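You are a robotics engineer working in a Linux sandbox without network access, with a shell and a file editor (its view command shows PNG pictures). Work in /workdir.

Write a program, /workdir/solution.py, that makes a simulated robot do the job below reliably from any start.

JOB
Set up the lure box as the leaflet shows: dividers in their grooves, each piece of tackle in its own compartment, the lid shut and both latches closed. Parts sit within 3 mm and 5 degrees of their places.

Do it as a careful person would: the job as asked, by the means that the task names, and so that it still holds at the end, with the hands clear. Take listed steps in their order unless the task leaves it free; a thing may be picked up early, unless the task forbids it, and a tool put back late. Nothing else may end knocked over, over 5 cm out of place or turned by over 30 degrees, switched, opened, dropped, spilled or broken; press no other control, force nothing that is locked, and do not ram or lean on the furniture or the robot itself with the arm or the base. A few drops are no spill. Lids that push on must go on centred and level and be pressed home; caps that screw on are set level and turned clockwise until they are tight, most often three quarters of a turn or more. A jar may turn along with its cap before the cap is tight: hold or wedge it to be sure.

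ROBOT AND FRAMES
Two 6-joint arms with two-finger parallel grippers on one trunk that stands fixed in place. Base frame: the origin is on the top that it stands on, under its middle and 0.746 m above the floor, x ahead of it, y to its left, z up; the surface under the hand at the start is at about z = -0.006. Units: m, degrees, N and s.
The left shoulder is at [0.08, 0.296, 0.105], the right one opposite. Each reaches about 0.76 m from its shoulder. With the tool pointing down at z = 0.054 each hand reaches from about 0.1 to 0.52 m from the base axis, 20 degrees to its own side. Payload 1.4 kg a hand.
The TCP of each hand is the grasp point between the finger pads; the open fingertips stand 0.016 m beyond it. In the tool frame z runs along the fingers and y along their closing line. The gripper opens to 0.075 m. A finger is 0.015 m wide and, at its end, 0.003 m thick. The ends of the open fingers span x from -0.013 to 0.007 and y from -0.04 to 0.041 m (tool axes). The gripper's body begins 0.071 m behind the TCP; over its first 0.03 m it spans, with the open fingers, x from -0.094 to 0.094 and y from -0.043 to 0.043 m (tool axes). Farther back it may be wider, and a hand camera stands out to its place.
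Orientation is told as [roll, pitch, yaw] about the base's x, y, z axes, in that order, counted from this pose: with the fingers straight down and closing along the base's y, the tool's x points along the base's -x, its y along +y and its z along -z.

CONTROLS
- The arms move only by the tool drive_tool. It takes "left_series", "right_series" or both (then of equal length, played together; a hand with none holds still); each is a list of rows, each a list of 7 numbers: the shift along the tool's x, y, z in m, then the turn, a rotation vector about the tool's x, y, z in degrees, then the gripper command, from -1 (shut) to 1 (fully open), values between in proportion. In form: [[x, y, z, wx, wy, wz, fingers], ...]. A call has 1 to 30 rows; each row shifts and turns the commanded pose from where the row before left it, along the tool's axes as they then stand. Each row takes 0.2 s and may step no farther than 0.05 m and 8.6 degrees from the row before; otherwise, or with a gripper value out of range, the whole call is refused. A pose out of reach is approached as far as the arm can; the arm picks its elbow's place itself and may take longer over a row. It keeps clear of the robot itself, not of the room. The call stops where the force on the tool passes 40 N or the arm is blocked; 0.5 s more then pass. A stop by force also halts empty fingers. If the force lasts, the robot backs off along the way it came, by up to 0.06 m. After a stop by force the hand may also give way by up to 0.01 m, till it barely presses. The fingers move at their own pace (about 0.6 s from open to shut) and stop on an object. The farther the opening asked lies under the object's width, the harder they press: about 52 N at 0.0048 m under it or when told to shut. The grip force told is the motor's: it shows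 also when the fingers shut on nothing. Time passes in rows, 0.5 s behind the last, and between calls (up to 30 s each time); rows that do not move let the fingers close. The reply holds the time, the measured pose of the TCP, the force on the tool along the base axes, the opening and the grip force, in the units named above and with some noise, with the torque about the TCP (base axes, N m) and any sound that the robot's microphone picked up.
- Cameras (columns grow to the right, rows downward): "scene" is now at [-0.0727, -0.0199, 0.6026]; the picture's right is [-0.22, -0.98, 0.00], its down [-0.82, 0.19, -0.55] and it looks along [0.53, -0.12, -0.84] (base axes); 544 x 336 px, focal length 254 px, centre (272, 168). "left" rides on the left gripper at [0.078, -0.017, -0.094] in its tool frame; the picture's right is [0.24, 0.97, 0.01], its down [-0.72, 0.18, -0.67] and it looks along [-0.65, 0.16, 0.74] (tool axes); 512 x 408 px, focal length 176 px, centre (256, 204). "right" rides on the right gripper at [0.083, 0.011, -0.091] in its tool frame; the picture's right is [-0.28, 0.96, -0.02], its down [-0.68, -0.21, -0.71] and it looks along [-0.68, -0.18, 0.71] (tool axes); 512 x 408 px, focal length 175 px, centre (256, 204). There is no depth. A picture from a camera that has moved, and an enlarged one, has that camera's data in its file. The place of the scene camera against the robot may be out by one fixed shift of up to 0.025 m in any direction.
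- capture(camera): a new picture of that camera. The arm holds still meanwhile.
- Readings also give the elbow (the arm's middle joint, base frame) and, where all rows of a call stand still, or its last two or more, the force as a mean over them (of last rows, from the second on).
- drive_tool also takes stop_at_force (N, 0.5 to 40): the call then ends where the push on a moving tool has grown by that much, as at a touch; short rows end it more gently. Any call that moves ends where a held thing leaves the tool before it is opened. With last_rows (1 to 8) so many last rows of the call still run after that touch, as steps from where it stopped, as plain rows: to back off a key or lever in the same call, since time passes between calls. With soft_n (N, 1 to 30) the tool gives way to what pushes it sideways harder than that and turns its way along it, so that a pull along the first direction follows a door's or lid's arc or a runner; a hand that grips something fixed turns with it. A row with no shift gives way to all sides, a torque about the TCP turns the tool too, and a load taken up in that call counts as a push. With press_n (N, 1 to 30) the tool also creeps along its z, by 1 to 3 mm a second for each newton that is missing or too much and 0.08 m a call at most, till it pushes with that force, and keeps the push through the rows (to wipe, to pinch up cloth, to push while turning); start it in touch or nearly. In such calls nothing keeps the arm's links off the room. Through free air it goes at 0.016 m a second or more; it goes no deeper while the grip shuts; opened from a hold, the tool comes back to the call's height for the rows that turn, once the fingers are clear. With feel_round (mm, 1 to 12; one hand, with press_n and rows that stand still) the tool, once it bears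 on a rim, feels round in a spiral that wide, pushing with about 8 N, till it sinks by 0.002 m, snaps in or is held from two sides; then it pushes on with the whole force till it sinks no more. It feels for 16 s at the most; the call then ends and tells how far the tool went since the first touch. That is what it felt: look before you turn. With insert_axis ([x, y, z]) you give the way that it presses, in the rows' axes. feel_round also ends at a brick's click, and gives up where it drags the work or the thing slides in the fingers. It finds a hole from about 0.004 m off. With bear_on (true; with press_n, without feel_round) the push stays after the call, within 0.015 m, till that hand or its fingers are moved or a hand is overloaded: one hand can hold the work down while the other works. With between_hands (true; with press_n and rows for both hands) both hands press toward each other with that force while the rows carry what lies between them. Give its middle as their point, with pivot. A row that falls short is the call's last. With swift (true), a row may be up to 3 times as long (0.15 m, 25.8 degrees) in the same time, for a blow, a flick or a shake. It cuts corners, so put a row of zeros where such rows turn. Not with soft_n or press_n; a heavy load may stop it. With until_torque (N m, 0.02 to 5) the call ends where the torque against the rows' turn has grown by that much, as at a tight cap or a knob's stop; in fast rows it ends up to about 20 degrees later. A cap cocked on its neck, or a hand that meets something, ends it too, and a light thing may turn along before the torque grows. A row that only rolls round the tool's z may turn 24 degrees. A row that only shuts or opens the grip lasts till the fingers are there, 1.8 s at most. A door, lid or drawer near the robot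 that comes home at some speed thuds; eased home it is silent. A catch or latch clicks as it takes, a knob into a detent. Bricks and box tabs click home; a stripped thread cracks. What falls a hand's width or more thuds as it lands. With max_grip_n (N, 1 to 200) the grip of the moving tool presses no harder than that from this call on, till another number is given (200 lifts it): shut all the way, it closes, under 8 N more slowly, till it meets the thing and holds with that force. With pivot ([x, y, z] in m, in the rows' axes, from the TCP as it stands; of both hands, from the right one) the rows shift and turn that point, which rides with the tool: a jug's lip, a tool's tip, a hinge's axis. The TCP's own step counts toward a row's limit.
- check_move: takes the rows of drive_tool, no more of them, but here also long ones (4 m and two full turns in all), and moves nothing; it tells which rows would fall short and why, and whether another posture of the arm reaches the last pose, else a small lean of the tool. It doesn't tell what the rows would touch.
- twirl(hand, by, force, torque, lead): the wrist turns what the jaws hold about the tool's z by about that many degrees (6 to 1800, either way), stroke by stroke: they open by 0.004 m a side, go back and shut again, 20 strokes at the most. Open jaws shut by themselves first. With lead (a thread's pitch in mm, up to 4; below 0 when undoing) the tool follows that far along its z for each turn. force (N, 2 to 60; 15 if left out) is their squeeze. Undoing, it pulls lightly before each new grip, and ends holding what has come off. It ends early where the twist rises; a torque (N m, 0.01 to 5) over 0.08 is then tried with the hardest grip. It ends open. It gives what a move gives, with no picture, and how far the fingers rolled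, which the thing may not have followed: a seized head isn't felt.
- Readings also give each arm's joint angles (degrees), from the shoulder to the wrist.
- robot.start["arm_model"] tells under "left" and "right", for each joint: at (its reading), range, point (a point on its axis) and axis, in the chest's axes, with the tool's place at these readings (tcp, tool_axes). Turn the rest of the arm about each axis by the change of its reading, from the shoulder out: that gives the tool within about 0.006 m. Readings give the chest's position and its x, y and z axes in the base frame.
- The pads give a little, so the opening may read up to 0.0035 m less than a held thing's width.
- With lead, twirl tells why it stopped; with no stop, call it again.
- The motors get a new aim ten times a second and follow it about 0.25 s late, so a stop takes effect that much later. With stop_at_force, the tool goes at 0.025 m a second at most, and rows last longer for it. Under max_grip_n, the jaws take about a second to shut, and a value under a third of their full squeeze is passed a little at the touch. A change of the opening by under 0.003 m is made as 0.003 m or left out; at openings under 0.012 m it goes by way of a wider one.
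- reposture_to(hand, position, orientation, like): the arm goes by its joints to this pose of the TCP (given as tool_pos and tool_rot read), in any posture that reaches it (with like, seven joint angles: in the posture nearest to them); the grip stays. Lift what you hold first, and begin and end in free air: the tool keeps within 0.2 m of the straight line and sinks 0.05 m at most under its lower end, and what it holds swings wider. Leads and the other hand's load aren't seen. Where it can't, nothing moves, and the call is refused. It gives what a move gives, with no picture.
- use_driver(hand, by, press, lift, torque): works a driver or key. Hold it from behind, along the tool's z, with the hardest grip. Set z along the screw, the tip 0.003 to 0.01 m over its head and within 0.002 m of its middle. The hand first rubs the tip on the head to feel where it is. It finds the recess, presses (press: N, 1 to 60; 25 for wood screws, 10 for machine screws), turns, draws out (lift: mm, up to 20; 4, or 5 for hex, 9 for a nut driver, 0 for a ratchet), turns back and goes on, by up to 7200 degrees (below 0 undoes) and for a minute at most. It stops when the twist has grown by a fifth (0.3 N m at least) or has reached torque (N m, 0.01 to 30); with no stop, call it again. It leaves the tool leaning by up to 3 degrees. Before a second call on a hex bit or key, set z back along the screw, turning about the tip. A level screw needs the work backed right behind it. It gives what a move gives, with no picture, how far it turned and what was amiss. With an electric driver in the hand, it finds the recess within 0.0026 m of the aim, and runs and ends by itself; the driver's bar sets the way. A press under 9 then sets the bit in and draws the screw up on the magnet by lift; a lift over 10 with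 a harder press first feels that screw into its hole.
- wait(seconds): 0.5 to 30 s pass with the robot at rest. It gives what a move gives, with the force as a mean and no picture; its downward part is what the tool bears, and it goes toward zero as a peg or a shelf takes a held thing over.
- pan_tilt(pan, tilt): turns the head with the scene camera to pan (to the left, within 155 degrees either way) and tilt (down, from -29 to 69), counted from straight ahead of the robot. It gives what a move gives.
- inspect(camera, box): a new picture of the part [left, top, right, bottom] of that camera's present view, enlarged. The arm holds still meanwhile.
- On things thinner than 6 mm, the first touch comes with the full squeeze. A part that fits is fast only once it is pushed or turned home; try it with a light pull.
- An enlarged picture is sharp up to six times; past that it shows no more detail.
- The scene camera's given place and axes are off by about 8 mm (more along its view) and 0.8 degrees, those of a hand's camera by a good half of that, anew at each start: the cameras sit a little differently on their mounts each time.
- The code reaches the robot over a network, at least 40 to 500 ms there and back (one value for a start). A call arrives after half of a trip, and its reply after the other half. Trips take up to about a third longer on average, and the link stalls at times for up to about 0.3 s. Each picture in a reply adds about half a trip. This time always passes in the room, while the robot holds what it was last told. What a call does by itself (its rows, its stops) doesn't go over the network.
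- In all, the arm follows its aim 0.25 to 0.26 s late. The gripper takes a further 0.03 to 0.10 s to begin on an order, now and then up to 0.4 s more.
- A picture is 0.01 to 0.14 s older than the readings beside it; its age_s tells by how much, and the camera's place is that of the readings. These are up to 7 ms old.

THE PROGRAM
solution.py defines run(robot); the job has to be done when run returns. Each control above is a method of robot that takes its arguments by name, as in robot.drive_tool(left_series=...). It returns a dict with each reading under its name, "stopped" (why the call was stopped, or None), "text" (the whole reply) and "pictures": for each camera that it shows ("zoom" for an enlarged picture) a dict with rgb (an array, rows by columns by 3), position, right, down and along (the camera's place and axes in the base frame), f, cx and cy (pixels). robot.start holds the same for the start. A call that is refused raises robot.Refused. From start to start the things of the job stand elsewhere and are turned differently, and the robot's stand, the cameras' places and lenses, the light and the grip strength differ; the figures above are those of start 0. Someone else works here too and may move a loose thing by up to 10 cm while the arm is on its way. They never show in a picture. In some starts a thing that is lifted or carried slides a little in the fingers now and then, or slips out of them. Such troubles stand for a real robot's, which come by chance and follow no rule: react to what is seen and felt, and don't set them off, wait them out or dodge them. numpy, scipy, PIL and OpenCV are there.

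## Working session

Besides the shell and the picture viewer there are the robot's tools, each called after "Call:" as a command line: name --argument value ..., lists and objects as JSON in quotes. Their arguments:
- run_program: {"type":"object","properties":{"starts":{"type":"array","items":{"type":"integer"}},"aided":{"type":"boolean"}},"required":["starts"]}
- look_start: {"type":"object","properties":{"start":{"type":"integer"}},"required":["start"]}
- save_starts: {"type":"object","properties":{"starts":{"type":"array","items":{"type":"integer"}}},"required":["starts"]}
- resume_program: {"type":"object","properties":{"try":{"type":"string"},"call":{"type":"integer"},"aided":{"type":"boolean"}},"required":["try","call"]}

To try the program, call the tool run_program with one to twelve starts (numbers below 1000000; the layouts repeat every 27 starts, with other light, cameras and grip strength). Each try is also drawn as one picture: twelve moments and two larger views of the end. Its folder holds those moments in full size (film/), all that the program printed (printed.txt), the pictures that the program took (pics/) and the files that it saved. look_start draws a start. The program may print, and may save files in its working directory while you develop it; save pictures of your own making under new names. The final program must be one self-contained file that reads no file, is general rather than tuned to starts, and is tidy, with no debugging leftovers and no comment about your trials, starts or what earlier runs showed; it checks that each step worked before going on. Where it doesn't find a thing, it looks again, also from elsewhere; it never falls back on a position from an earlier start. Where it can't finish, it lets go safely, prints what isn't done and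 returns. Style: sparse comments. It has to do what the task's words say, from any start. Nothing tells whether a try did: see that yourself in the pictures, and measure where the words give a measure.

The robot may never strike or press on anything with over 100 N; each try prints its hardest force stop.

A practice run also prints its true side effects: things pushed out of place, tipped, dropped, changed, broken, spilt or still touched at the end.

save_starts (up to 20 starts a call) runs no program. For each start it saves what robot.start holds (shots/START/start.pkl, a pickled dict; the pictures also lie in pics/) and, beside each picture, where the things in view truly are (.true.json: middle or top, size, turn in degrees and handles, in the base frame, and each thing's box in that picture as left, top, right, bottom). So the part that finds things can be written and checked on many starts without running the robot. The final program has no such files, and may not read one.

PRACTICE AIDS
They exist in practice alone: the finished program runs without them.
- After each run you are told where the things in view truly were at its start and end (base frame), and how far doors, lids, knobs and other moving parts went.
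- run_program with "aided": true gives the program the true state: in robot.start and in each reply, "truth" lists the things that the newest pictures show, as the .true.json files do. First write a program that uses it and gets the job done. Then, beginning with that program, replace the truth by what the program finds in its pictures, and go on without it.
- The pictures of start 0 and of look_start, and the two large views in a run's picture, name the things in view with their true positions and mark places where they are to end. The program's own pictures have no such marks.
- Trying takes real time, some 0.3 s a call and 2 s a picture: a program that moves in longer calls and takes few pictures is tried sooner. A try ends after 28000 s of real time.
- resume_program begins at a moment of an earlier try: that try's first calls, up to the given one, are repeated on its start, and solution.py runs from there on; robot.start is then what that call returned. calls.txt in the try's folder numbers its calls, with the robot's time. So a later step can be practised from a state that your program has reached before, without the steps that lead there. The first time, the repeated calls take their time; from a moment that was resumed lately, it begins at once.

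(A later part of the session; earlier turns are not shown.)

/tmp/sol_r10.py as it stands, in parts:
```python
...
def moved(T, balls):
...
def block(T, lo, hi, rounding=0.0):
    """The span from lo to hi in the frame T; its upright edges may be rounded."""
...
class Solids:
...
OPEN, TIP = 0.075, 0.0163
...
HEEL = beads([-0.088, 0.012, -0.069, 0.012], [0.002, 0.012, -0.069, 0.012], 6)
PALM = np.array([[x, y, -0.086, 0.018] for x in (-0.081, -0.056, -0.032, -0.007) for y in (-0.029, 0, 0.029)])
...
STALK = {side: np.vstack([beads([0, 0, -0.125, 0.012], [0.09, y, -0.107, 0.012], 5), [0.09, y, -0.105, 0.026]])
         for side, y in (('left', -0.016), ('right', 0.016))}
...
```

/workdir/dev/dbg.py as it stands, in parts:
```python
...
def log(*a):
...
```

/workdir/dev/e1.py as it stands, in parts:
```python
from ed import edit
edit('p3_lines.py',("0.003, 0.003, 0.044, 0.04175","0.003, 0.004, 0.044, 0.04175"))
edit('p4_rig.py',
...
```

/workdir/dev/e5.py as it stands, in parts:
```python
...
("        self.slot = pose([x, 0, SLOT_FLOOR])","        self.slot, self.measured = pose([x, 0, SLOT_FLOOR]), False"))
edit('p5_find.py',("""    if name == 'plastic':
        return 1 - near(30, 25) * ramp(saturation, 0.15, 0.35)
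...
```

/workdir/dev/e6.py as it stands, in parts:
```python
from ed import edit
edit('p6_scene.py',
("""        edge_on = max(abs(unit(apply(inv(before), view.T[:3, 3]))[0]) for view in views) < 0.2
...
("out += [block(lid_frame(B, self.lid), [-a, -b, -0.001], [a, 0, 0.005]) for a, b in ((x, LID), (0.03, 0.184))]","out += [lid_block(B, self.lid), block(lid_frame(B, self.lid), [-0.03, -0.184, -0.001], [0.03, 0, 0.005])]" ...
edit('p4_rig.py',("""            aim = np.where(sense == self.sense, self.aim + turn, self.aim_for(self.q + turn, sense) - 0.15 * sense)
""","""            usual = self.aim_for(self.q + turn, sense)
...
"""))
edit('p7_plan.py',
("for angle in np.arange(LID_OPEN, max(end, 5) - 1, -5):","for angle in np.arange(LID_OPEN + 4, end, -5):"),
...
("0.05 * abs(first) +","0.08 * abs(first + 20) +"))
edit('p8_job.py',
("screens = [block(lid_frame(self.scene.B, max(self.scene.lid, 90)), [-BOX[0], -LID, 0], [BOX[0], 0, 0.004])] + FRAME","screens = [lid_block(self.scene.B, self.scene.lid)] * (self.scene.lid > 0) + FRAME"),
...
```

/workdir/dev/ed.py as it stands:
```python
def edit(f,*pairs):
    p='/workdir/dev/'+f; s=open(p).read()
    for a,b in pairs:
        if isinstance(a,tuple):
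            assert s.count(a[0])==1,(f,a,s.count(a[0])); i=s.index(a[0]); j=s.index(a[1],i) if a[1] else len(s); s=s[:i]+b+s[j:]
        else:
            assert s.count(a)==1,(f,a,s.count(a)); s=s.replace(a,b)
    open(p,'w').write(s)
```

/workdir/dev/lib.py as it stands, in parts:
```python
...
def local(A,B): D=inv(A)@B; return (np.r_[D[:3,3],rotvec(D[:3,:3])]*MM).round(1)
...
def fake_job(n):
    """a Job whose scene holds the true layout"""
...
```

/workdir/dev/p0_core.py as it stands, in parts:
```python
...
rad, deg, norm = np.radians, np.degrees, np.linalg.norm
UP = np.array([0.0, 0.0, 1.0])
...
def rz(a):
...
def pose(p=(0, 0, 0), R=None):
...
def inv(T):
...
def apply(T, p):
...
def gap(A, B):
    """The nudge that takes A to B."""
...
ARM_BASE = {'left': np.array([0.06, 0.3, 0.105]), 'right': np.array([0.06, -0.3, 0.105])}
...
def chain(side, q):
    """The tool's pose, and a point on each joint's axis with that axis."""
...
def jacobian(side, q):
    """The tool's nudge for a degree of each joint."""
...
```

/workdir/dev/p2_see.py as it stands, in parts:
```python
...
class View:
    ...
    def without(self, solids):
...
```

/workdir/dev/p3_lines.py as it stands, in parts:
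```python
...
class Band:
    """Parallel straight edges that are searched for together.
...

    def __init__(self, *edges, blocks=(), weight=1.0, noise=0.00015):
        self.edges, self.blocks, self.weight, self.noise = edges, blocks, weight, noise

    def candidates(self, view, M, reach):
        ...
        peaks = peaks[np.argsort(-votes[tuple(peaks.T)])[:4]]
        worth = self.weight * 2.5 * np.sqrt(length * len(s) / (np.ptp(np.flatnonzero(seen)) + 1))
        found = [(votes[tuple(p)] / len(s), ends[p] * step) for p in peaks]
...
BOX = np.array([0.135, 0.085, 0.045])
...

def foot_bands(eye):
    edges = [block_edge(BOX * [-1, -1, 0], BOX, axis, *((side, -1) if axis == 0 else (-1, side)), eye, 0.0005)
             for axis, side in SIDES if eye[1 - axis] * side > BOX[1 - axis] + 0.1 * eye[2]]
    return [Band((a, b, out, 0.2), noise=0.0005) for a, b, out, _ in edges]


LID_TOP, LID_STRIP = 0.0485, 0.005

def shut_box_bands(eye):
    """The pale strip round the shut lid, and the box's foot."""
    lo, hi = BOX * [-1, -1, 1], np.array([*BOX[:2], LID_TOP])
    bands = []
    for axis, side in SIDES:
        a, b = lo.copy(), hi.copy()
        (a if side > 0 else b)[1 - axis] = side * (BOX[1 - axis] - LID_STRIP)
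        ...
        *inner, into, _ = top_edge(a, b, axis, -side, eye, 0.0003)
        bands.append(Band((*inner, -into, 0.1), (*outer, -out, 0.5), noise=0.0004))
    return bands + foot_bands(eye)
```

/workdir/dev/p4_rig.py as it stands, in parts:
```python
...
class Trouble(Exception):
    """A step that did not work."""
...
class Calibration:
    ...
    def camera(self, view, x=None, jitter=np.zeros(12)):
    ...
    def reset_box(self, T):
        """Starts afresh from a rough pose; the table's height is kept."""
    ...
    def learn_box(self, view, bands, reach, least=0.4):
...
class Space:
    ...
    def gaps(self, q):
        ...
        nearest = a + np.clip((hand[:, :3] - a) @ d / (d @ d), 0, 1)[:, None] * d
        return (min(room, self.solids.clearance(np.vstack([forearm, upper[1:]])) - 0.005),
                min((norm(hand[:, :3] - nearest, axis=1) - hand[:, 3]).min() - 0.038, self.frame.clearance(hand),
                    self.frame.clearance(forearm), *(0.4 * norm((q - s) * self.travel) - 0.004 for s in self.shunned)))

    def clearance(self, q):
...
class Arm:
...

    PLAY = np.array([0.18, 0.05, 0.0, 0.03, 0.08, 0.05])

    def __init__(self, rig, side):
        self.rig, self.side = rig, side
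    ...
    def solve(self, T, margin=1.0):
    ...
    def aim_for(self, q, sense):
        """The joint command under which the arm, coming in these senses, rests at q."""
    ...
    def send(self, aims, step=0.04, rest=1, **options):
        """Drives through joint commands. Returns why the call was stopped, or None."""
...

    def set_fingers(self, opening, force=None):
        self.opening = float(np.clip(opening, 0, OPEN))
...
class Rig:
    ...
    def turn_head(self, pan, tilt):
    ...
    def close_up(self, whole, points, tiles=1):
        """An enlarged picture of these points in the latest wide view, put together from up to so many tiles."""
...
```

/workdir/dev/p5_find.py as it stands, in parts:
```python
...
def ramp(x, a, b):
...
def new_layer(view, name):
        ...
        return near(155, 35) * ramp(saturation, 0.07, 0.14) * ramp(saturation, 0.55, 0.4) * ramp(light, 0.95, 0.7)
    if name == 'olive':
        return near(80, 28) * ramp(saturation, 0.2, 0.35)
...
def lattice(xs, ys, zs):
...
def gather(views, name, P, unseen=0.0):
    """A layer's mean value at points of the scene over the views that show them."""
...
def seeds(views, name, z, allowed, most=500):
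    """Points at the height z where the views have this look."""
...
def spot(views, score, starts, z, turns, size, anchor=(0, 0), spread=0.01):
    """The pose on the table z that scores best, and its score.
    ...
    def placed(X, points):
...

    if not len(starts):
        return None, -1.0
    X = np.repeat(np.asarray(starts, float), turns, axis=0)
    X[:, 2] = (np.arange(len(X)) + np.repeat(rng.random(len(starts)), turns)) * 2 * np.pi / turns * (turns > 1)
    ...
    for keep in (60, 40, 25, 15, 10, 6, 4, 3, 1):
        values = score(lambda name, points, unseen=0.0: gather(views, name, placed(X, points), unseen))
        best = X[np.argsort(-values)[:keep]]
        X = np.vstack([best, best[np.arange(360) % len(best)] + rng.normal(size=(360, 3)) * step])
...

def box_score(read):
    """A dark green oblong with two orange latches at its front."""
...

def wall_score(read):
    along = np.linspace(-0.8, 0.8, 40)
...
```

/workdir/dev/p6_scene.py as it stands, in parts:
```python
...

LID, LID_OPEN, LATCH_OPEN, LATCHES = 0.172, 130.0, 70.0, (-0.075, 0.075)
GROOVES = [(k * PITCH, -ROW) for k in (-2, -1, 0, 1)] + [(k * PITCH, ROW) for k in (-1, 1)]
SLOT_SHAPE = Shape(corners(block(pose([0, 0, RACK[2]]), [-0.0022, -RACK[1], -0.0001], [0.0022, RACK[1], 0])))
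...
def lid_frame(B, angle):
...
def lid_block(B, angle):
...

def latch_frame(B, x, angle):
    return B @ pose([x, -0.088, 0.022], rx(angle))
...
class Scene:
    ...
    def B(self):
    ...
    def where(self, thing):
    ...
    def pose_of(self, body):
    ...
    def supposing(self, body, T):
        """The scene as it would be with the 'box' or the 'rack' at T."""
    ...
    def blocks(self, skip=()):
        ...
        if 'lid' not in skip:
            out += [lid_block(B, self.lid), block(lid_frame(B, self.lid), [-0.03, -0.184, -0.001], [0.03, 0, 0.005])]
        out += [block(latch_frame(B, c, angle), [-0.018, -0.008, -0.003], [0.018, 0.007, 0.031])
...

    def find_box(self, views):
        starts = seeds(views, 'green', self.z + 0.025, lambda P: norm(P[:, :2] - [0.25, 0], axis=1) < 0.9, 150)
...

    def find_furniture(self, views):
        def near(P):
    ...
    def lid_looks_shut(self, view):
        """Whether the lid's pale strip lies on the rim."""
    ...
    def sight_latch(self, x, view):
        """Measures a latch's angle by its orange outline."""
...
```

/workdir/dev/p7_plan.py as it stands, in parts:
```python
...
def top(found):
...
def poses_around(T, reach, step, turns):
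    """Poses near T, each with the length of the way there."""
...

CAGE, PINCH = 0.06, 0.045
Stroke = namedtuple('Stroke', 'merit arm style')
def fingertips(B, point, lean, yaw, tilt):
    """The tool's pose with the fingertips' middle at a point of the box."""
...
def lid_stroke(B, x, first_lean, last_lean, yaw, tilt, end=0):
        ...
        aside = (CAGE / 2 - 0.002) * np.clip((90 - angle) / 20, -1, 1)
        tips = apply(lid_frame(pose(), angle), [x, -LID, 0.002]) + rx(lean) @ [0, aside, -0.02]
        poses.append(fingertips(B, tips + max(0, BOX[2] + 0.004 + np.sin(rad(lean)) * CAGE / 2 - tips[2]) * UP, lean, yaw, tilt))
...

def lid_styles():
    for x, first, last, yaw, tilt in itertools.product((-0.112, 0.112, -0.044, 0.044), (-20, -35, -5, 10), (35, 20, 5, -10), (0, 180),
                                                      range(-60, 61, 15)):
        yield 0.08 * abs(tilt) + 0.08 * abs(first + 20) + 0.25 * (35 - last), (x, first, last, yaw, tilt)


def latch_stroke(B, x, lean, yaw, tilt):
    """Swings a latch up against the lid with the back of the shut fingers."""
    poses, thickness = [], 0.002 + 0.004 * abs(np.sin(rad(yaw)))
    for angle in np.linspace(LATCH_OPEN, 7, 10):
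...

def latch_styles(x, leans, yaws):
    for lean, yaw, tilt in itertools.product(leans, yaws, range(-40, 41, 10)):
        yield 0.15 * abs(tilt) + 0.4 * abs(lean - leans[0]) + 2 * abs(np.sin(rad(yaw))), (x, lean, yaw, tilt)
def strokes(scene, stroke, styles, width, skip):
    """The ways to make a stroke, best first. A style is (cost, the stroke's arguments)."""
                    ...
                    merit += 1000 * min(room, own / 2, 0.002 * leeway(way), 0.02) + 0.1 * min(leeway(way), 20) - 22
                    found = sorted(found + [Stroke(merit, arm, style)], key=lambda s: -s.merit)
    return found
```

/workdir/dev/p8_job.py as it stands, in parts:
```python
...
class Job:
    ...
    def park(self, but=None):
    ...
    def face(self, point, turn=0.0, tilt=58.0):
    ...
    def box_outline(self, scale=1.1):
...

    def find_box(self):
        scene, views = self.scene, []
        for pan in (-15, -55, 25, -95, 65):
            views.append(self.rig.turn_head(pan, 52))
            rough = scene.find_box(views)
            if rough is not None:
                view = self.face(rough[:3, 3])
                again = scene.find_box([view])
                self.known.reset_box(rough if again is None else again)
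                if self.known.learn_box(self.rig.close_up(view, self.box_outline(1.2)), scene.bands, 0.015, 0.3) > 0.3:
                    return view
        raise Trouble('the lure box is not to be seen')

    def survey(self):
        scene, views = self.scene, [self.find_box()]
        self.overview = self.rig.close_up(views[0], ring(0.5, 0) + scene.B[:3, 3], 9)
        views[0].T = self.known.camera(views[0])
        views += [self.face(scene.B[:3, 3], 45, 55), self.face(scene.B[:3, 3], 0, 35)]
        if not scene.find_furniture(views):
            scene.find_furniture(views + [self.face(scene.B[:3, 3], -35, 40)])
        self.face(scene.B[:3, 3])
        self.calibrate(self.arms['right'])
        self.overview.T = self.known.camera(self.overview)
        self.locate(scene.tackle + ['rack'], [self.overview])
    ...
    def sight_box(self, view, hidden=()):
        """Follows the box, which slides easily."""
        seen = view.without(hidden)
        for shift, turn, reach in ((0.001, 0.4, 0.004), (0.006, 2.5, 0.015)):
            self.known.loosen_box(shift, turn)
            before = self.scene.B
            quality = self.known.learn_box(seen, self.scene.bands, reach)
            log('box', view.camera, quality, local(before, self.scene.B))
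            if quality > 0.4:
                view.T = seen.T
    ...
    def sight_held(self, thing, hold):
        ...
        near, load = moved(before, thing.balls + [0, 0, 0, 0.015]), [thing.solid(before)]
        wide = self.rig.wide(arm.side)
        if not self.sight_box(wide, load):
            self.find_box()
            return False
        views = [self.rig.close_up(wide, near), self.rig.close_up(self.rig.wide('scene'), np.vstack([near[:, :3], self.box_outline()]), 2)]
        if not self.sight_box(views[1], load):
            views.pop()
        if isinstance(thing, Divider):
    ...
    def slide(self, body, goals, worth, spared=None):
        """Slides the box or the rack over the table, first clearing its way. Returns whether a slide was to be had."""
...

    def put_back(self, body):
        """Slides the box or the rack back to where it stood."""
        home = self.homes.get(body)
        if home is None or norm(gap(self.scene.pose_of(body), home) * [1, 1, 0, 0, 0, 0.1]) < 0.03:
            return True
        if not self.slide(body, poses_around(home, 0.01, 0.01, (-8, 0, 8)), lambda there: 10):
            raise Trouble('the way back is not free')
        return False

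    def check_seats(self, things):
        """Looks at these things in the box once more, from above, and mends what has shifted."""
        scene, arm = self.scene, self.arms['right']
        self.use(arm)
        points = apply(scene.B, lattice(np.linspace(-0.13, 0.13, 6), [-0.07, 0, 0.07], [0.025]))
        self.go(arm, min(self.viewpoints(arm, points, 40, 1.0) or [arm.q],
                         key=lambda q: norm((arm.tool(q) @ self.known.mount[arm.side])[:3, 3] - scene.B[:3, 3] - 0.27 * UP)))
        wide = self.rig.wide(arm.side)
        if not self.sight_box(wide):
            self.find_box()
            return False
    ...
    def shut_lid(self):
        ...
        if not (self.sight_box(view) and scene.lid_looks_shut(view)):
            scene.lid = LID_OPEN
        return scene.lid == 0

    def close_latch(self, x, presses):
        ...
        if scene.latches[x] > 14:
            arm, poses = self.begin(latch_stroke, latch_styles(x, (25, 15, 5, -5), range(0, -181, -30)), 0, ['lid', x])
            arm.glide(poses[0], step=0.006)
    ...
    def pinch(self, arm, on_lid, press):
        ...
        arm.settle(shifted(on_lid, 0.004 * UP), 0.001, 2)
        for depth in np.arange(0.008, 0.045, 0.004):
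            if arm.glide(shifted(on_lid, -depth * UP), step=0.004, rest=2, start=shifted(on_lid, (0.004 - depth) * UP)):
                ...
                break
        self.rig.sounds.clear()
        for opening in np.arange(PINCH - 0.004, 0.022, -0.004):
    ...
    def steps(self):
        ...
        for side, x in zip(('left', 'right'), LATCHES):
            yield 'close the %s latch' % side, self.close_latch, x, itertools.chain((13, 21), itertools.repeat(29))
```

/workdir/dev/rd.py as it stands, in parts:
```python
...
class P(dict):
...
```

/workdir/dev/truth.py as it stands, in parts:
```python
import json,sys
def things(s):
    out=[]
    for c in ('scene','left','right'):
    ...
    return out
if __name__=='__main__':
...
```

```bash
cd /workdir/dev && python3 - <<'E'
from ed import edit
edit('p3_lines.py',
("def foot_bands(eye):","def foot_bands(eye, blocks=()):"),
("return [Band((a, b, out, 0.2), noise=0.0005) for","return [Band((a, b, out, 0.2), blocks=blocks, noise=0.0005) for"),
("""    lo, hi = BOX * [-1, -1, 1], np.array([*BOX[:2], LID_TOP])
    bands = []
""","""    lo, hi = BOX * [-1, -1, 1], np.array([*BOX[:2], LID_TOP])
    bands, fittings = [], [block(pose([x, 0, 0]), [-0.022, -0.115, 0.015], [0.022, -0.0855, 0.04]) for x in LATCHES]
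    fittings.append(block(pose(), [-0.03, -0.097, 0.044], [0.03, -0.0855, 0.048]))
"""),
("""(*outer, -out, 0.5), noise=0.0004))
    return bands + foot_bands(eye)""","""(*outer, -out, 0.5), noise=0.0004))
    return bands + foot_bands(eye, fittings)"""),
("LID_TOP, LID_STRIP = 0.0485, 0.005","LID, LID_TOP, LID_STRIP, LID_OPEN = 0.172, 0.0485, 0.005, 130.0\nLATCHES, LATCH_OPEN = (-0.075, 0.075), 70.0"),
("""blocks=(), weight=1.0, noise=0.00015):
        self.edges, self.blocks, self.weight, self.noise = edges, blocks, weight, noise""","""blocks=(), noise=0.00015):
        self.edges, self.blocks, self.noise = edges, blocks, noise"""),
("worth = self.weight * 2.5 *","worth = 2.5 *"))
edit('p6_scene.py',("LID, LID_OPEN, LATCH_OPEN, LATCHES = 0.172, 130.0, 70.0, (-0.075, 0.075)\n",""),
("""def latch_frame(""","""def tab_block(B, angle):
    return block(lid_frame(B, angle), [-0.03, -0.184, -0.001], [0.03, 0, 0.005])


def latch_frame("""),
("block(lid_frame(B, self.lid), [-0.03, -0.184, -0.001], [0.03, 0, 0.005])]","tab_block(B, self.lid)]"))
edit('p7_plan.py',
(("def lid_styles():","def latch_stroke"),'''def lid_styles():
    lid, hand = Solids([lid_block(pose(), 90), tab_block(pose(), 90)]), np.vstack([PALM, HEEL, *STALK.values()]) * [1, 0, 1, 1]
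    for x, yaw, tilt in itertools.product((-0.118, 0.118, -0.082, 0.082, -0.046, 0.046), (0, 180), range(-60, 61, 10)):
        if lid.clearance(moved(fingertips(pose(), apply(lid_frame(pose(), 90), [x, CAGE_DEPTH - LID, 0]), 0, yaw, tilt), hand)) > 0.006:
            for first, last in itertools.product((-20, -35, -5, 10), (35, 20, 5, -10)):
                yield 0.08 * abs(tilt) + 0.08 * abs(first + 20) + 0.25 * (35 - last), (x, first, last, yaw, tilt)


'''),
("CAGE, PINCH = 0.06, 0.045","CAGE, CAGE_DEPTH, PINCH = 0.06, 0.02, 0.045"),
("[0, aside, -0.02]","[0, aside, -CAGE_DEPTH]"))
E
cat > h3.py <<'E'
import sys,time; sys.path.insert(0,'/workdir/dev')
from lib import *
f=lambda S:('%4.1f %s %s'%(S[0].merit,S[0].arm.side[0],','.join(map(str,S[0].style[0 if len(S[0].style)>4 else 1:]))) if S else 'NONE').ljust(19)
def one(n):
    job=fake_job(n); sc=job.scene; t0=time.time()
    for t in sc.tackle+sc.dividers: t.T=t.slot=None
    o=[f(strokes(sc,lid_stroke,lid_styles(),CAGE,['lid',*LATCHES])).ljust(30)]; t1=time.time(); sc.lid=0
    for x in LATCHES:
        o+=[f(strokes(sc,latch_stroke,latch_styles(x,(25,15,5,-5),range(0,-181,-30)),0,['lid',x])),f(strokes(sc,pinch_stroke,latch_styles(x,(12,7,2),(0,180)),PINCH,['lid',x]))]
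    print(n,*o,round(t1-t0,1),round(time.time()-t1,1),(apply(inv(sc.B),[ARM_BASE['right'],[0,0,0]])[:,:2]*100).round().astype(int).tolist(),flush=True)
from multiprocessing import Pool
with Pool(2) as P: P.map(one,[int(a) for a in sys.argv[1:]] or range(108,135),1)
E
OMP_NUM_THREADS=1 python3 h3.py | sort
```

```text
108  9.3 r -0.118,10,20,0,-30      16.3 r 25,0,0       21.3 r 12,0,0       15.9 r 25,0,0       20.3 r 12,0,0       3.2 0.4 [[-32, -24], [-35, 7]]
109  7.3 r 0.046,10,35,0,30        16.3 r 25,-180,0    21.3 r 12,180,0     15.0 r 25,-150,0    21.3 r 12,180,0     3.7 0.5 [[21, -29], [22, -60]]
110  6.3 l -0.082,-20,20,0,-30     12.4 r 15,0,0       21.3 r 12,180,0     16.3 r 25,0,0       21.3 r 12,0,0       4.1 0.6 [[-8, -29], [-33, -12]]
111 10.2 r 0.082,10,20,0,-20       -7.7 r -5,0,20      13.9 r 7,0,30       15.0 r 25,-30,0     21.3 r 12,0,0       3.0 1.1 [[-9, -22], [-36, -8]]
112  5.8 l -0.046,-20,20,0,-30     16.3 r 25,0,0       21.3 r 12,0,0       16.3 r 25,0,0       21.3 r 12,0,0       4.1 0.4 [[-14, -46], [-33, -22]]
113 12.3 r -0.082,-20,5,0,-20       6.3 r 5,-150,-20   15.5 r 12,0,-30      5.1 l 15,0,10      13.9 l 12,0,0       2.4 1.0 [[-37, 28], [-6, 29]]
114  5.3 l -0.082,-20,5,0,-40      16.3 r 25,-180,0    21.3 r 12,180,0     16.3 r 25,0,0       21.3 r 12,0,0       4.0 0.4 [[-1, -35], [-29, -22]]
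115  6.0 l -0.082,-20,20,0,-30     16.3 r 25,-180,0    21.3 r 12,0,0       16.3 r 25,0,0       21.3 r 12,0,0       4.2 0.5 [[-5, -37], [-30, -19]]
116 11.7 r 0.046,-20,20,0,-30      13.2 r 25,0,-10     20.3 r 12,0,0       11.3 r 25,-120,-20  17.9 r 12,0,-20     2.6 0.6 [[-34, 7], [-15, 31]]
117  5.5 l -0.046,-20,20,0,-30     16.3 r 25,-180,0    21.3 r 12,180,0     16.3 r 25,0,0       21.3 r 12,0,0       4.4 0.5 [[-1, -32], [-27, -18]]
118  5.3 l -0.082,-20,5,0,-40      16.3 r 25,-180,0    21.3 r 12,0,0       16.3 r 25,0,0       21.3 r 12,0,0       4.2 0.4 [[-12, -38], [-38, -21]]
119 10.8 r -0.118,10,20,0,-20      16.0 r 25,0,0       21.2 r 12,0,0       14.0 r 25,0,-10     19.2 r 12,0,-10     2.7 0.4 [[-37, -13], [-45, 17]]
120  6.5 l 0.046,-20,5,0,-20       16.3 r 25,0,0       21.3 r 12,180,0     16.3 r 25,0,0       21.3 r 12,0,0       4.1 0.4 [[-13, -36], [-26, -9]]
121  7.8 r -0.118,10,20,0,20       13.0 r 25,-120,-10  21.3 r 12,180,0      9.2 r 5,0,10       21.3 r 12,180,0     3.9 1.0 [[3, -25], [-26, -33]]
122  6.2 l 0.046,-20,5,0,-20       16.3 r 25,0,0       21.3 r 12,0,0       16.3 r 25,0,0       21.3 r 12,0,0       3.8 0.5 [[-21, -33], [-29, -4]]
123  6.3 l -0.082,-20,20,0,-30     16.0 r 25,0,0       21.3 r 12,0,0       16.3 r 25,0,0       21.3 r 12,0,0       4.2 0.5 [[-10, -31], [-33, -11]]
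124  4.7 l -0.082,-20,5,0,-40      16.3 r 25,-180,0    21.3 r 12,180,0     15.1 r 25,0,0       21.3 r 12,180,0     4.1 0.6 [[4, -31], [-25, -23]]
125  6.1 l -0.118,-20,20,0,-30     16.3 r 25,0,0       21.3 r 12,0,0       16.3 r 25,0,0       21.3 r 12,0,0       4.0 0.5 [[-22, -33], [-44, -12]]
126  6.4 l -0.082,-20,5,0,-20      14.4 r 25,0,10      21.3 r 12,0,0       16.3 r 25,0,0       21.3 r 12,0,0       4.1 0.5 [[-13, -29], [-34, -6]]
127  5.6 l -0.118,-20,20,0,-30     16.3 r 25,-180,0    21.3 r 12,0,0       16.3 r 25,0,0       21.3 r 12,0,0       4.1 0.4 [[-12, -38], [-37, -19]]
128  6.1 l -0.082,-20,5,0,-30      16.3 r 25,0,0       21.3 r 12,0,0       16.0 r 25,0,0       21.3 r 12,0,0       4.1 0.5 [[-22, -31], [-43, -9]]
129  5.3 l -0.046,-20,5,0,-40      13.9 r 15,-180,0    21.3 r 12,180,0     16.3 r 25,0,0       21.3 r 12,0,0       4.4 0.7 [[-1, -28], [-29, -15]]
130 11.3 r -0.082,-5,20,180,20     14.0 r 25,-180,10   20.7 r 12,180,0     15.1 r 25,-180,0    20.7 r 12,180,0     2.3 0.7 [[20, 1], [25, -29]]
131  5.1 l -0.118,-20,20,0,-40     14.4 r 25,0,10      21.3 r 12,0,0       16.3 r 25,0,0       21.3 r 12,0,0       4.3 0.5 [[-13, -29], [-40, -16]]
132  6.5 l -0.046,-20,5,0,-20      10.8 r 5,-180,0     21.3 r 12,180,0     16.3 r 25,0,0       21.3 r 12,0,0       4.3 0.8 [[-6, -28], [-27, -6]]
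133  7.2 r -0.046,10,35,0,20        9.7 r 25,-120,20   16.2 r 12,180,30    11.3 r 5,-180,0     21.3 r 12,180,0     4.6 1.6 [[11, -27], [-17, -17]]
134  4.9 l -0.118,-20,20,0,-40     16.3 r 25,-180,0    21.3 r 12,0,0       16.3 r 25,0,0       21.3 r 12,0,0       4.1 0.5 [[-2, -32], [-31, -22]]
```

```bash
cd /workdir/dev && cat > h5.py <<'E'
import sys,time; sys.path.insert(0,'/workdir/dev')
from lib import *
def one(n):
    job=fake_job(n); sc=job.scene; t0=time.time()
    for t in sc.tackle+sc.dividers: t.T=t.slot=None
    sc.lid=0; out=[]
    for c,T in poses_around(sc.B,0.025,0.025,(-18,0,18)):
        th=sc.supposing('box',T)
        m=[top(strokes(th,latch_stroke,latch_styles(x,(25,15,5,-5),range(0,-181,-30)),0,['lid',x])) for x in LATCHES]
        out.append((round(min(m),1),np.round(m,1).tolist(),local(sc.B,T)[[0,1,5]].round().tolist()))
    print(n,round(time.time()-t0),*sorted(out)[::-1][:5],sep='\n   ',flush=True)
from multiprocessing import Pool
with Pool(2) as P: P.map(one,[111,113,138,140],1)
E
OMP_NUM_THREADS=1 python3 h5.py
```

```text
113
   23
   (np.float64(7.6), [10.7, 7.6], [-21.0, 29.0, -18.0])
   (np.float64(7.3), [12.0, 7.3], [4.0, 25.0, -18.0])
   (np.float64(6.9), [6.9, 7.3], [-21.0, 29.0, 18.0])
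   (np.float64(6.8), [6.8, 7.2], [4.0, 25.0, 18.0])
   (np.float64(6.7), [6.7, 7.1], [29.0, 21.0, 18.0])
111
   29
   (np.float64(12.3), [12.3, 16.3], [35.0, 4.0, 18.0])
   (np.float64(11.4), [11.4, 13.9], [-4.0, 35.0, -18.0])
   (np.float64(10.7), [10.7, 16.3], [16.0, 19.0, 18.0])
   (np.float64(9.3), [10.5, 9.3], [-19.0, 16.0, -18.0])
   (np.float64(9.3), [9.3, 16.3], [19.0, -16.0, 18.0])
138
   30
   (np.float64(12.2), [12.2, 16.3], [35.0, 4.0, 18.0])
   (np.float64(11.4), [11.4, 13.9], [-4.0, 35.0, -18.0])
   (np.float64(10.6), [10.6, 16.3], [16.0, 19.0, 18.0])
   (np.float64(10.2), [10.2, 13.9], [16.0, 19.0, -18.0])
   (np.float64(9.7), [11.1, 9.7], [-19.0, 16.0, -18.0])
140
   26
   (np.float64(7.6), [10.5, 7.6], [-21.0, 29.0, -18.0])
   (np.float64(7.1), [11.9, 7.1], [4.0, 25.0, -18.0])
   (np.float64(6.7), [6.7, 7.2], [-21.0, 29.0, 18.0])
   (np.float64(6.7), [6.7, 6.8], [4.0, 25.0, 18.0])
   (np.float64(6.6), [6.6, 6.7], [29.0, 21.0, 18.0])
```

```bash
cd /workdir/dev && python3 - <<'E'
from ed import edit
edit('p5_find.py',
("""        values = score(lambda name, points, unseen=0.0: gather(views, name, placed(X, points), unseen))
""","""        values = np.concatenate([rate(part) for part in np.array_split(X, len(X) // 1000 + 1)])
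"""),
("""    if not len(starts):
        return None, -1.0
""","""    def rate(X):
        return score(lambda name, points, unseen=0.0: gather(views, name, placed(X, points), unseen))

    if not len(starts):
        return None, -1.0
"""),
("""    if name == 'olive':""","""    if name == 'dusky':
        return near(150, 45) * ramp(saturation, 0.015, 0.04) * ramp(saturation, 0.55, 0.4) * ramp(light, 0.85, 0.7)
    if name == 'olive':"""),
(("def box_score(read):","def wall_score"),'''def box_score(look):
    """A dark green oblong with two orange latches at its front."""
    def score(read):
        inside = lattice(np.linspace(-0.128, 0.128, 7), np.linspace(-0.078, 0.078, 5), [0.003, 0.043])
        outside = np.vstack([lattice([-0.16, 0.16], [-0.06, 0, 0.06], [0.02]), lattice([-0.12, -0.04, 0.04, 0.12], [-0.11, 0.11], [0.02])])
        latches = lattice([-0.085, -0.065, 0.065, 0.085], [-0.098, -0.11], [0.028])
        return read(look, inside, 0.35).mean(1) - 0.6 * read(look, outside, 0.1).mean(1) + 0.4 * read('orange', latches, 0.3).mean(1)
    return score


'''))
edit('p6_scene.py',
(("    def find_box(self, views):","    def find_furniture"),'''    def find_box(self, views, centre, reach):
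        look, least = ('green', 0.75 if reach > 0.3 else 0.55) if self.lid else ('dusky', 0.5)
        starts = seeds(views, look, self.z + 0.025, lambda P: norm(P - centre, axis=1) < reach, 150)
        T, score = spot(views, box_score(look), starts, self.z, 16, 0.13, spread=0.02)
        log('rough box', score)
        return T if score > least else None

'''))
edit('p4_rig.py',
("""    def set_fingers(self""","""    def press(self, T, point, force):
        \"\"\"Stays at T while a point of the tool pushes with this force. The soft joints are loaded so that it does not skid.\"\"\"
        q = self.solve(T, -5)
        q = self.q if q is None else q
        torques = deg(jacobian(self.side, q)).T @ np.r_[force, np.cross(T[:3, :3] @ point, force)]
        self.sense = np.where(np.abs(torques) > 1, np.sign(torques), 0.0)
        return self.send([self.aim_for(q, self.sense) + torques / self.STIFFNESS], 0.004, rest=3)

    def set_fingers(self"""),
("    PLAY = np.array([0.18, 0.05, 0.0, 0.03, 0.08, 0.05])\n","    PLAY = np.array([0.18, 0.05, 0.0, 0.03, 0.08, 0.05])\n    STIFFNESS = rad([80, 80, 80, 10, 10, 10])\n"),
("""        return (min(room, self.solids.clearance(np.vstack([forearm, upper[1:]])) - 0.005),
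                min((norm(hand[:, :3] - nearest, axis=1) - hand[:, 3]).min() - 0.038, self.frame.clearance(hand),
                    self.frame.clearance(forearm), *(0.4 * norm((q - s) * self.travel) - 0.004 for s in self.shunned)))
""","""        own = min((norm(hand[:, :3] - nearest, axis=1) - hand[:, 3]).min() - 0.038,
                  self.frame.clearance(hand), self.frame.clearance(forearm))
        for far in [norm((q - shunned) * self.travel) for shunned in self.shunned]:
            own = min(own - 0.003 * (far < 0.04), 0.4 * far - 0.004)
        return min(room, self.solids.clearance(np.vstack([forearm, upper[1:]])) - 0.005), own
"""))
edit('p7_plan.py',
("""def latch_styles(x, leans, yaws):
    for lean, yaw, tilt in itertools.product(leans, yaws, range(-40, 41, 10)):""","""def latch_styles(x, leans=(25, 15, 5, -5), yaws=range(0, -181, -30)):
    for lean, yaw, tilt in itertools.product(leans, yaws, range(-40, 41, 10)):"""),
("""key=lambda s: -s.merit)
    return found
""","""key=lambda s: -s.merit)
    return found


def latch_room(scene):
    \"\"\"How well the arms get at the latches.\"\"\"
    return min(top(strokes(scene, latch_stroke, latch_styles(x), 0, ['lid', x])) for x in LATCHES)
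"""))
edit('p8_job.py',
(("    def find_box(self):","    def survey"),'''    def find_box(self):
        """Looks for the box with the head; once it is known, near where it was, with its lid open or shut."""
        scene, views, first = self.scene, [], self.overview is None
        before, lid = scene.B, scene.lid
        self.park()
        for turn in (0, -40, 40, -80, 80) if first else (0, -25, 25):
            views.append(self.rig.turn_head(turn - 15, 52) if first else self.face(before[:3, 3], turn))
            for scene.lid in [lid] if first else [lid, LID_OPEN - lid]:
                rough = scene.find_box(views, [0.25, 0, 0], 0.9) if first else scene.find_box(views, before[:3, 3], 0.2)
                if rough is None:
                    continue
                view = self.face(rough[:3, 3])
                again = scene.find_box([view], rough[:3, 3], 0.35)
                T = rough if again is None else again
                self.known.reset_box(T if first or T[:3, 0] @ before[:3, 0] > 0 else T @ pose(R=rz(180)))
                near = self.rig.close_up(view, self.box_outline(1.2))
                if self.known.learn_box(near, scene.bands, 0.02, 0.3) > 0.3 and scene.lid_looks_shut(near) == (scene.lid == 0):
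                    return view
                self.known.reset_box(before)
        scene.lid = lid
        raise Trouble('the lure box is not to be seen')

'''),
("""            quality = self.known.learn_box(seen, self.scene.bands, reach)
            log('box', view.camera, quality, local(before, self.scene.B))
            if quality > 0.4:""","""            quality = self.known.learn_box(seen, self.scene.bands, reach, least)
            log('box', view.camera, quality, local(before, self.scene.B))
            if quality > least:"""),
("        seen = view.without(hidden)\n","        seen, least = view.without(hidden), 0.4 if self.scene.lid else 0.35\n"),
(("    def put_back(self, body):","    def check_seats"),'''    def put_back(self, body):
        """Slides the box or the rack back to about where it stood; the box so that its latches can be reached."""
        scene, worth = self.scene, latch_room if body == 'box' else lambda there: 10
        home = self.homes.get(body, scene.pose_of(body))

        def near(T, shift, turn):
            return norm(gap(T, home)[:2]) < shift and abs(gap(T, home)[5]) < rad(turn)

        back = near(scene.pose_of(body), 0.04, 23)
        if back and worth(scene) > 2:
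            return True
        goals = [(cost, T) for cost, T in poses_around(home, 0.028, 0.014, (-16, 0, 16)) if near(T, 0.032, 20)]
        if self.slide(body, goals, worth):
            return False
        if not back:
            raise Trouble('the way back is not free')
        return True

'''),
("""            scene.lid = LID_OPEN
        return scene.lid == 0""","""            self.find_box()
        return scene.lid == 0"""),
("latch_styles(x, (25, 15, 5, -5), range(0, -181, -30))","latch_styles(x)"),
("""        wide = self.rig.wide(arm.side)
        latch = [[*apply(scene.B, [x, -0.098, 0.035]), 0.04]]
        return self.sight_box(wide) and scene.sight_latch(x, self.rig.close_up(wide, latch)) and scene.latches[x] < 4
""","""        wide = self.rig.wide(arm.side)
        if not self.sight_box(wide):
            wide = self.find_box()
            wide.T = self.known.camera(wide)
        near = self.rig.close_up(wide, [[*apply(scene.B, [x, -0.098, 0.035]), 0.04]])
        return scene.sight_latch(x, near) and scene.latches[x] < 4
"""),
(("        for depth in np.arange(0.008, 0.045, 0.004):","        self.rig.sounds.clear()"),'''        arm.press(on_lid, [0, np.sign(on_lid[:3, 1] @ self.scene.B[:3, 1]) * PINCH / 2, TIP], -press * UP)
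        log('press', press, local(on_lid, arm.T), self.rig.reply[arm.side + '_wrist_force'])
'''),
("itertools.chain((13, 21), itertools.repeat(29))","itertools.chain((12, 20), itertools.repeat(27))"))
E
cd /workdir && dev/mk.sh r11 && cat dev/st.py dev/sh.sh
```

```text
"""short digest of runs: per step the calls used and the troubles; at the end the true errors"""
import sys,re,glob
from lib import *
TARGET={'divider':GROOVES,'bobber':[(-.1105,-ROW),(-.022,-ROW)],'split shot tub':[(-.066,-ROW)],'swivel tub':[(.022,-ROW)],'spool':[(.0885,-ROW)],'crankbait':[(k*PITCH+.0015,ROW-.001) for k in(-2,0,2)]}
for d in sorted(sum((glob.glob('/workdir/runs/%s*'%a) for a in sys.argv[1:]),[])):
    run=d.split('/')[-1]; lines=open(d+'/out.txt').read().split('\n'); o=[]; last=None
    for l in lines:
        w=l.split(' ',3)
        if len(w)<4 or not w[0].isdigit(): continue
        if w[2]=='==':
            step=''.join(x[0] for x in w[3].replace('the ','').split()[-2:]); n0=int(w[0]); plans=0; shown=False
        e=None
        if w[2]=='plan':
            plans+=1
            if plans==4: e='many'
        if w[2] in('TROUBLE','FAILED','LOST','STOPPED','SLIDE','NO','SHORT','Traceback','HEARD','SLIP','NOTE'): e=(w[2][0] if w[2] in('TROUBLE','HEARD') else w[2])+':'+w[3].replace('the ','')[-30:]*(w[2] in('TROUBLE','HEARD','STOPPED','NOTE'))+w[3][:5]*(w[2]=='SLIDE')
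        if e and e!=last: o.append(('' if shown else '| %s@%s '%(step,w[0]))+e); shown=True
        elif e: o[-1]+='+'
        last=e or last
    print(run[4:].replace('start',''),lines[-2].split(' ')[0],' '.join(o)[:700])
#!/bin/sh
# sh.sh run from to [exclude]
awk -v a=$2 -v b=$3 '$1>=a && $1<=b' /workdir/runs/$1/out.txt | grep -v " go \| box \| cal ${4:+\|$4}" | awk '{$2="";print}' | sed 's/ \+/ /g; s/est-truth/E/; s/crankbait/bait/; s/\[ /[/g; s/ \]/]/g; s/-0\. /0 /g; s/\b0\. /0 /g; s/ yaw 0.0//; s/ tilt 0$//; s/ None//' | cut -c1-160
```

Call:
run_program --starts '[111,113,114,121]' --aided true

```text
start 111: the program ran to its end; ended at 301 s after 180 calls; force stops 0; side effects: none; picture: runs/031_start111/film.png
truly, at the start (base frame, m): lure box middle [0.283, -0.231, 0.013], turned -51.0 degrees; divider middle [0.448, -0.416, 0.016], turned -81.0 degrees; divider middle [0.453, -0.449, 0.016], turned -81.0 degrees; divider middle [0.458, -0.483, 0.016], turned -81.0 degrees; divider middle [0.464, -0.516, 0.016], turned -81.0 degrees; divider middle [0.469, -0.55, 0.016], turned -81.0 degrees; divider middle [0.474, -0.584, 0.016], turned -81.0 degrees; round bobber middle [0.392, -0.639, 0.008], turned -142.0 degrees; split shot tub middle [0.552, -0.3, 0.005], turned -69.0 degrees; round bobber middle [0.341, -0.504, 0.008], turned 103.0 degrees; swivel tub middle [0.536, -0.37, 0.005], turned -95.0 degrees; leader spool middle [0.205, -0.414, 0.0], turned -63.0 degrees; small crankbait middle [0.207, 0.116, 0.0], turned 14.0 degrees; small crankbait middle [-0.014, -0.222, 0.0], turned 146.0 degrees; small crankbait middle [0.097, -0.08, 0.0], turned -163.0 degrees; right lure box latch middle [0.25, -0.354, 0.019],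 turned to 70.0 degrees (shut 0.0, open 70.0)
truly, at the end (base frame, m): lure box middle [0.305, -0.192, 0.013], turned -43.0 degrees; divider middle [0.448, -0.416, 0.016], turned -81.0 degrees; divider middle [0.453, -0.449, 0.016], turned -81.0 degrees; divider middle [0.458, -0.483, 0.016], turned -81.0 degrees; round bobber middle [0.341, -0.504, 0.008], turned 103.0 degrees; leader spool middle [0.205, -0.414, 0.0], turned -63.0 degrees
truly, parts that move: right lure box latch turns from 0 (shut) to 70 (open) degrees: 70 at the start, -0 to 70 on the way, -0 at the end; left lure box latch turns from 0 (shut) to 70 (open) degrees: 70 at the start, -0 to 70 on the way, -0 at the end; lure box lid turns from 0 (shut) to 130 (open) degrees: 130 at the start, -0 to 130 on the way, -0 at the end
OK [] 253 33 324

start 113: the program ran to its end; ended at 148 s after 158 calls; force stops 0; side effects: none; picture: runs/031_start113/film.png
truly, at the start (base frame, m): lure box middle [0.278, 0.109, 0.013], turned 99.0 degrees; divider middle [0.441, -0.135, 0.016], turned -4.0 degrees; divider middle [0.475, -0.137, 0.016], turned -4.0 degrees; divider middle [0.509, -0.14, 0.016], turned -4.0 degrees; divider middle [0.542, -0.142, 0.016], turned -4.0 degrees; divider middle [0.576, -0.145, 0.016], turned -4.0 degrees; divider middle [0.61, -0.148, 0.016], turned -4.0 degrees; round bobber middle [0.717, -0.149, 0.008], turned -128.0 degrees; split shot tub middle [0.428, -0.041, 0.005], turned 84.0 degrees; round bobber middle [0.219, -0.198, 0.008], turned 117.0 degrees; swivel tub middle [0.117, -0.18, 0.005], turned -101.0 degrees; leader spool middle [0.37, -0.236, 0.0], turned 12.0 degrees; small crankbait middle [0.006, 0.134, 0.0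], turned -82.0 degrees; small crankbait middle [0.293, -0.129, 0.0], turned -16.0 degrees; small crankbait middle [0.105, -0.105, 0.0], turned 99.0 degrees; right lure box latch middle [0.368, 0.199, 0.019], turned to 70.0 degrees (shut 0.0, open 70.0)
truly, at the end (base frame, m): lure box middle [0.278, 0.109, 0.013], turned 99.0 degrees; round bobber middle [0.717, -0.149, 0.008], turned -128.0 degrees; swivel tub middle [0.117, -0.18, 0.005], turned -101.0 degrees; small crankbait middle [0.006, 0.134, 0.0], turned -82.0 degrees; small crankbait middle [0.105, -0.105, 0.0], turned 99.0 degrees; right lure box latch middle [0.368, 0.199, 0.019], turned to 70.0 degrees (shut 0.0, open 70.0); lure box lid middle [0.133, 0.086, 0.102], turned to 130.0 degrees (shut 0.0, open 130.0); left lure box latch middle [0.391, 0.051, 0.019], turned to 70.0 degrees (shut 0.0, open 70.0)
truly, parts that move: right lure box latch turns from 0 (shut) to 70 (open) degrees: 70 at the start, 70 to 70 on the way, 70 at the end; lure box lid turns from 0 (shut) to 130 (open) degrees: 130 at the start, 130 to 130 on the way, 130 at the end; left lure box latch turns from 0 (shut) to 70 (open) degrees: 70 at the start, 70 to 70 on the way, 70 at the end
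BAD ['find the box and the parts: the lure box is not to be seen'] 116 9 243

start 114: the program ran to its end; ended at 282 s after 139 calls; force stops 0; side effects: none; picture: runs/031_start114/film.png
truly, at the start (base frame, m): lure box middle [0.347, -0.108, 0.018], turned -54.0 degrees; divider middle [0.31, -0.347, 0.021], turned -42.0 degrees; divider middle [0.342, -0.362, 0.021], turned -43.0 degrees; divider middle [0.369, -0.384, 0.021], turned -42.0 degrees; divider middle [0.386, -0.415, 0.021], turned -42.0 degrees; divider middle [0.412, -0.438, 0.021], turned -42.0 degrees; divider middle [0.437, -0.461, 0.021], turned -42.0 degrees; split shot tub middle [0.268, -0.313, 0.009], turned -9.0 degrees; round bobber middle [0.491, -0.284, 0.012], turned -109.0 degrees; swivel tub middle [0.584, -0.21, 0.009], turned -110.0 degrees; leader spool middle [0.203, -0.239, 0.004], turned -19.0 degrees; small crankbait middle [0.181, -0.008, 0.004], turned -124.0 degrees; small crankbait middle [0.11, 0.08, 0.004], turned -49.0 degrees; small crankbait middle [0.161, 0.169, 0.004], turned 133.0 degrees; right lure box latch middle [0.307, -0.228, 0.023], turned to 70.0 degrees (shut 0.0, open 70.0); divider block middle [0.373, -0.403, 0.004], turned -42.0 degrees
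truly, at the end (base frame, m): lure box middle [0.356, -0.102, 0.018], turned -54.0 degrees; divider middle [0.31, -0.347, 0.021], turned -42.0 degrees; divider middle [0.342, -0.362, 0.021], turned -43.0 degrees; divider middle [0.369, -0.384, 0.021], turned -42.0 degrees; divider middle [0.386, -0.415, 0.021], turned -42.0 degrees; divider middle [0.412, -0.438, 0.021], turned -42.0 degrees; divider middle [0.437, -0.461, 0.021], turned -42.0 degrees; round bobber middle [0.542, -0.447, 0.012], turned -143.0 degrees; split shot tub middle [0.268, -0.313, 0.009], turned -9.0 degrees; round bobber middle [0.491, -0.284, 0.012], turned -109.0 degrees; swivel tub middle [0.584, -0.21, 0.009], turned -110.0 degrees; leader spool middle [0.203, -0.239, 0.004], turned -19.0 degrees; small crankbait middle [0.181, -0.008, 0.004], turned -124.0 degrees
truly, parts that move: right lure box latch turns from 0 (shut) to 70 (open) degrees: 70 at the start, -0 to 70 on the way, -0 at the end; lure box lid turns from 0 (shut) to 130 (open) degrees: 130 at the start, -0 to 130 on the way, -0 at the end; left lure box latch turns from 0 (shut) to 70 (open) degrees: 70 at the start, -0 to 70 on the way, -0 at the end
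OK [] 219 17 324

start 121: the program ran to its end; ended at 206 s after 129 calls; force stops 0; side effects: none; picture: runs/031_start121/film.png
truly, at the start (base frame, m): lure box middle [0.312, -0.281, 0.022], turned -93.0 degrees; divider middle [0.099, -0.456, 0.025], turned -113.0 degrees; divider middle [0.085, -0.487, 0.025], turned -113.0 degrees; divider middle [0.072, -0.519, 0.025], turned -113.0 degrees; divider middle [0.058, -0.55, 0.025], turned -113.0 degrees; divider middle [0.045, -0.581, 0.025], turned -113.0 degrees; divider middle [0.031, -0.612, 0.025], turned -113.0 degrees; round bobber middle [0.44, -0.44, 0.017], turned -3.0 degrees; split shot tub middle [0.362, -0.509, 0.014], turned 66.0 degrees; swivel tub middle [0.2, -0.08, 0.014], turned 85.0 degrees; leader spool middle [0.258, -0.509, 0.009], turned -5.0 degrees; small crankbait middle [0.336, -0.091, 0.009], turned -166.0 degrees; small crankbait middle [0.131, -0.19, 0.009], turned 41.0 degrees; small crankbait middle [0.254, 0.047, 0.009], turned 117.0 degrees; lure box lid middle [0.459, -0.289, 0.111], turned to 130.0 degrees (shut 0.0, open 130.0); lead weight middle [0.385, 0.264, 0.011], turned -127.0 degrees
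truly, at the end (base frame, m): lure box middle [0.33, -0.28, 0.022], turned -94.0 degrees; round bobber middle [0.44, -0.44, 0.017], turned -3.0 degrees; split shot tub middle [0.362, -0.509, 0.014], turned 66.0 degrees; round bobber middle [0.195, -0.445, 0.017], turned 80.0 degrees; leader spool middle [0.258, -0.509, 0.009], turned -5.0 degrees; small crankbait middle [0.336, -0.091, 0.009], turned -166.0 degrees; lead weight middle [0.385, 0.264, 0.011], turned -127.0 degrees; brass rattle middle [0.33, 0.346, 0.011], turned -50.0 degrees; lead weight middle [0.368, 0.374, 0.011], turned -64.0 degrees; lead weight middle [0.343, 0.38, 0.011], turned -96.0 degrees; slotted block middle [0.335, 0.204, 0.009], turned -120.0 degrees; pine post middle [-0.446, -0.578, 0.017], turned 176.0 degrees
truly, parts that move: lure box lid turns from 0 (shut) to 130 (open) degrees: 130 at the start, -0 to 130 on the way, -0 at the end; right lure box latch turns from 0 (shut) to 70 (open) degrees: 70 at the start, -0 to 70 on the way, -0 at the end; left lure box latch turns from 0 (shut) to 70 (open) degrees: 70 at the start, -0 to 70 on the way, -0 at the end
OK [] 172 19 352
```

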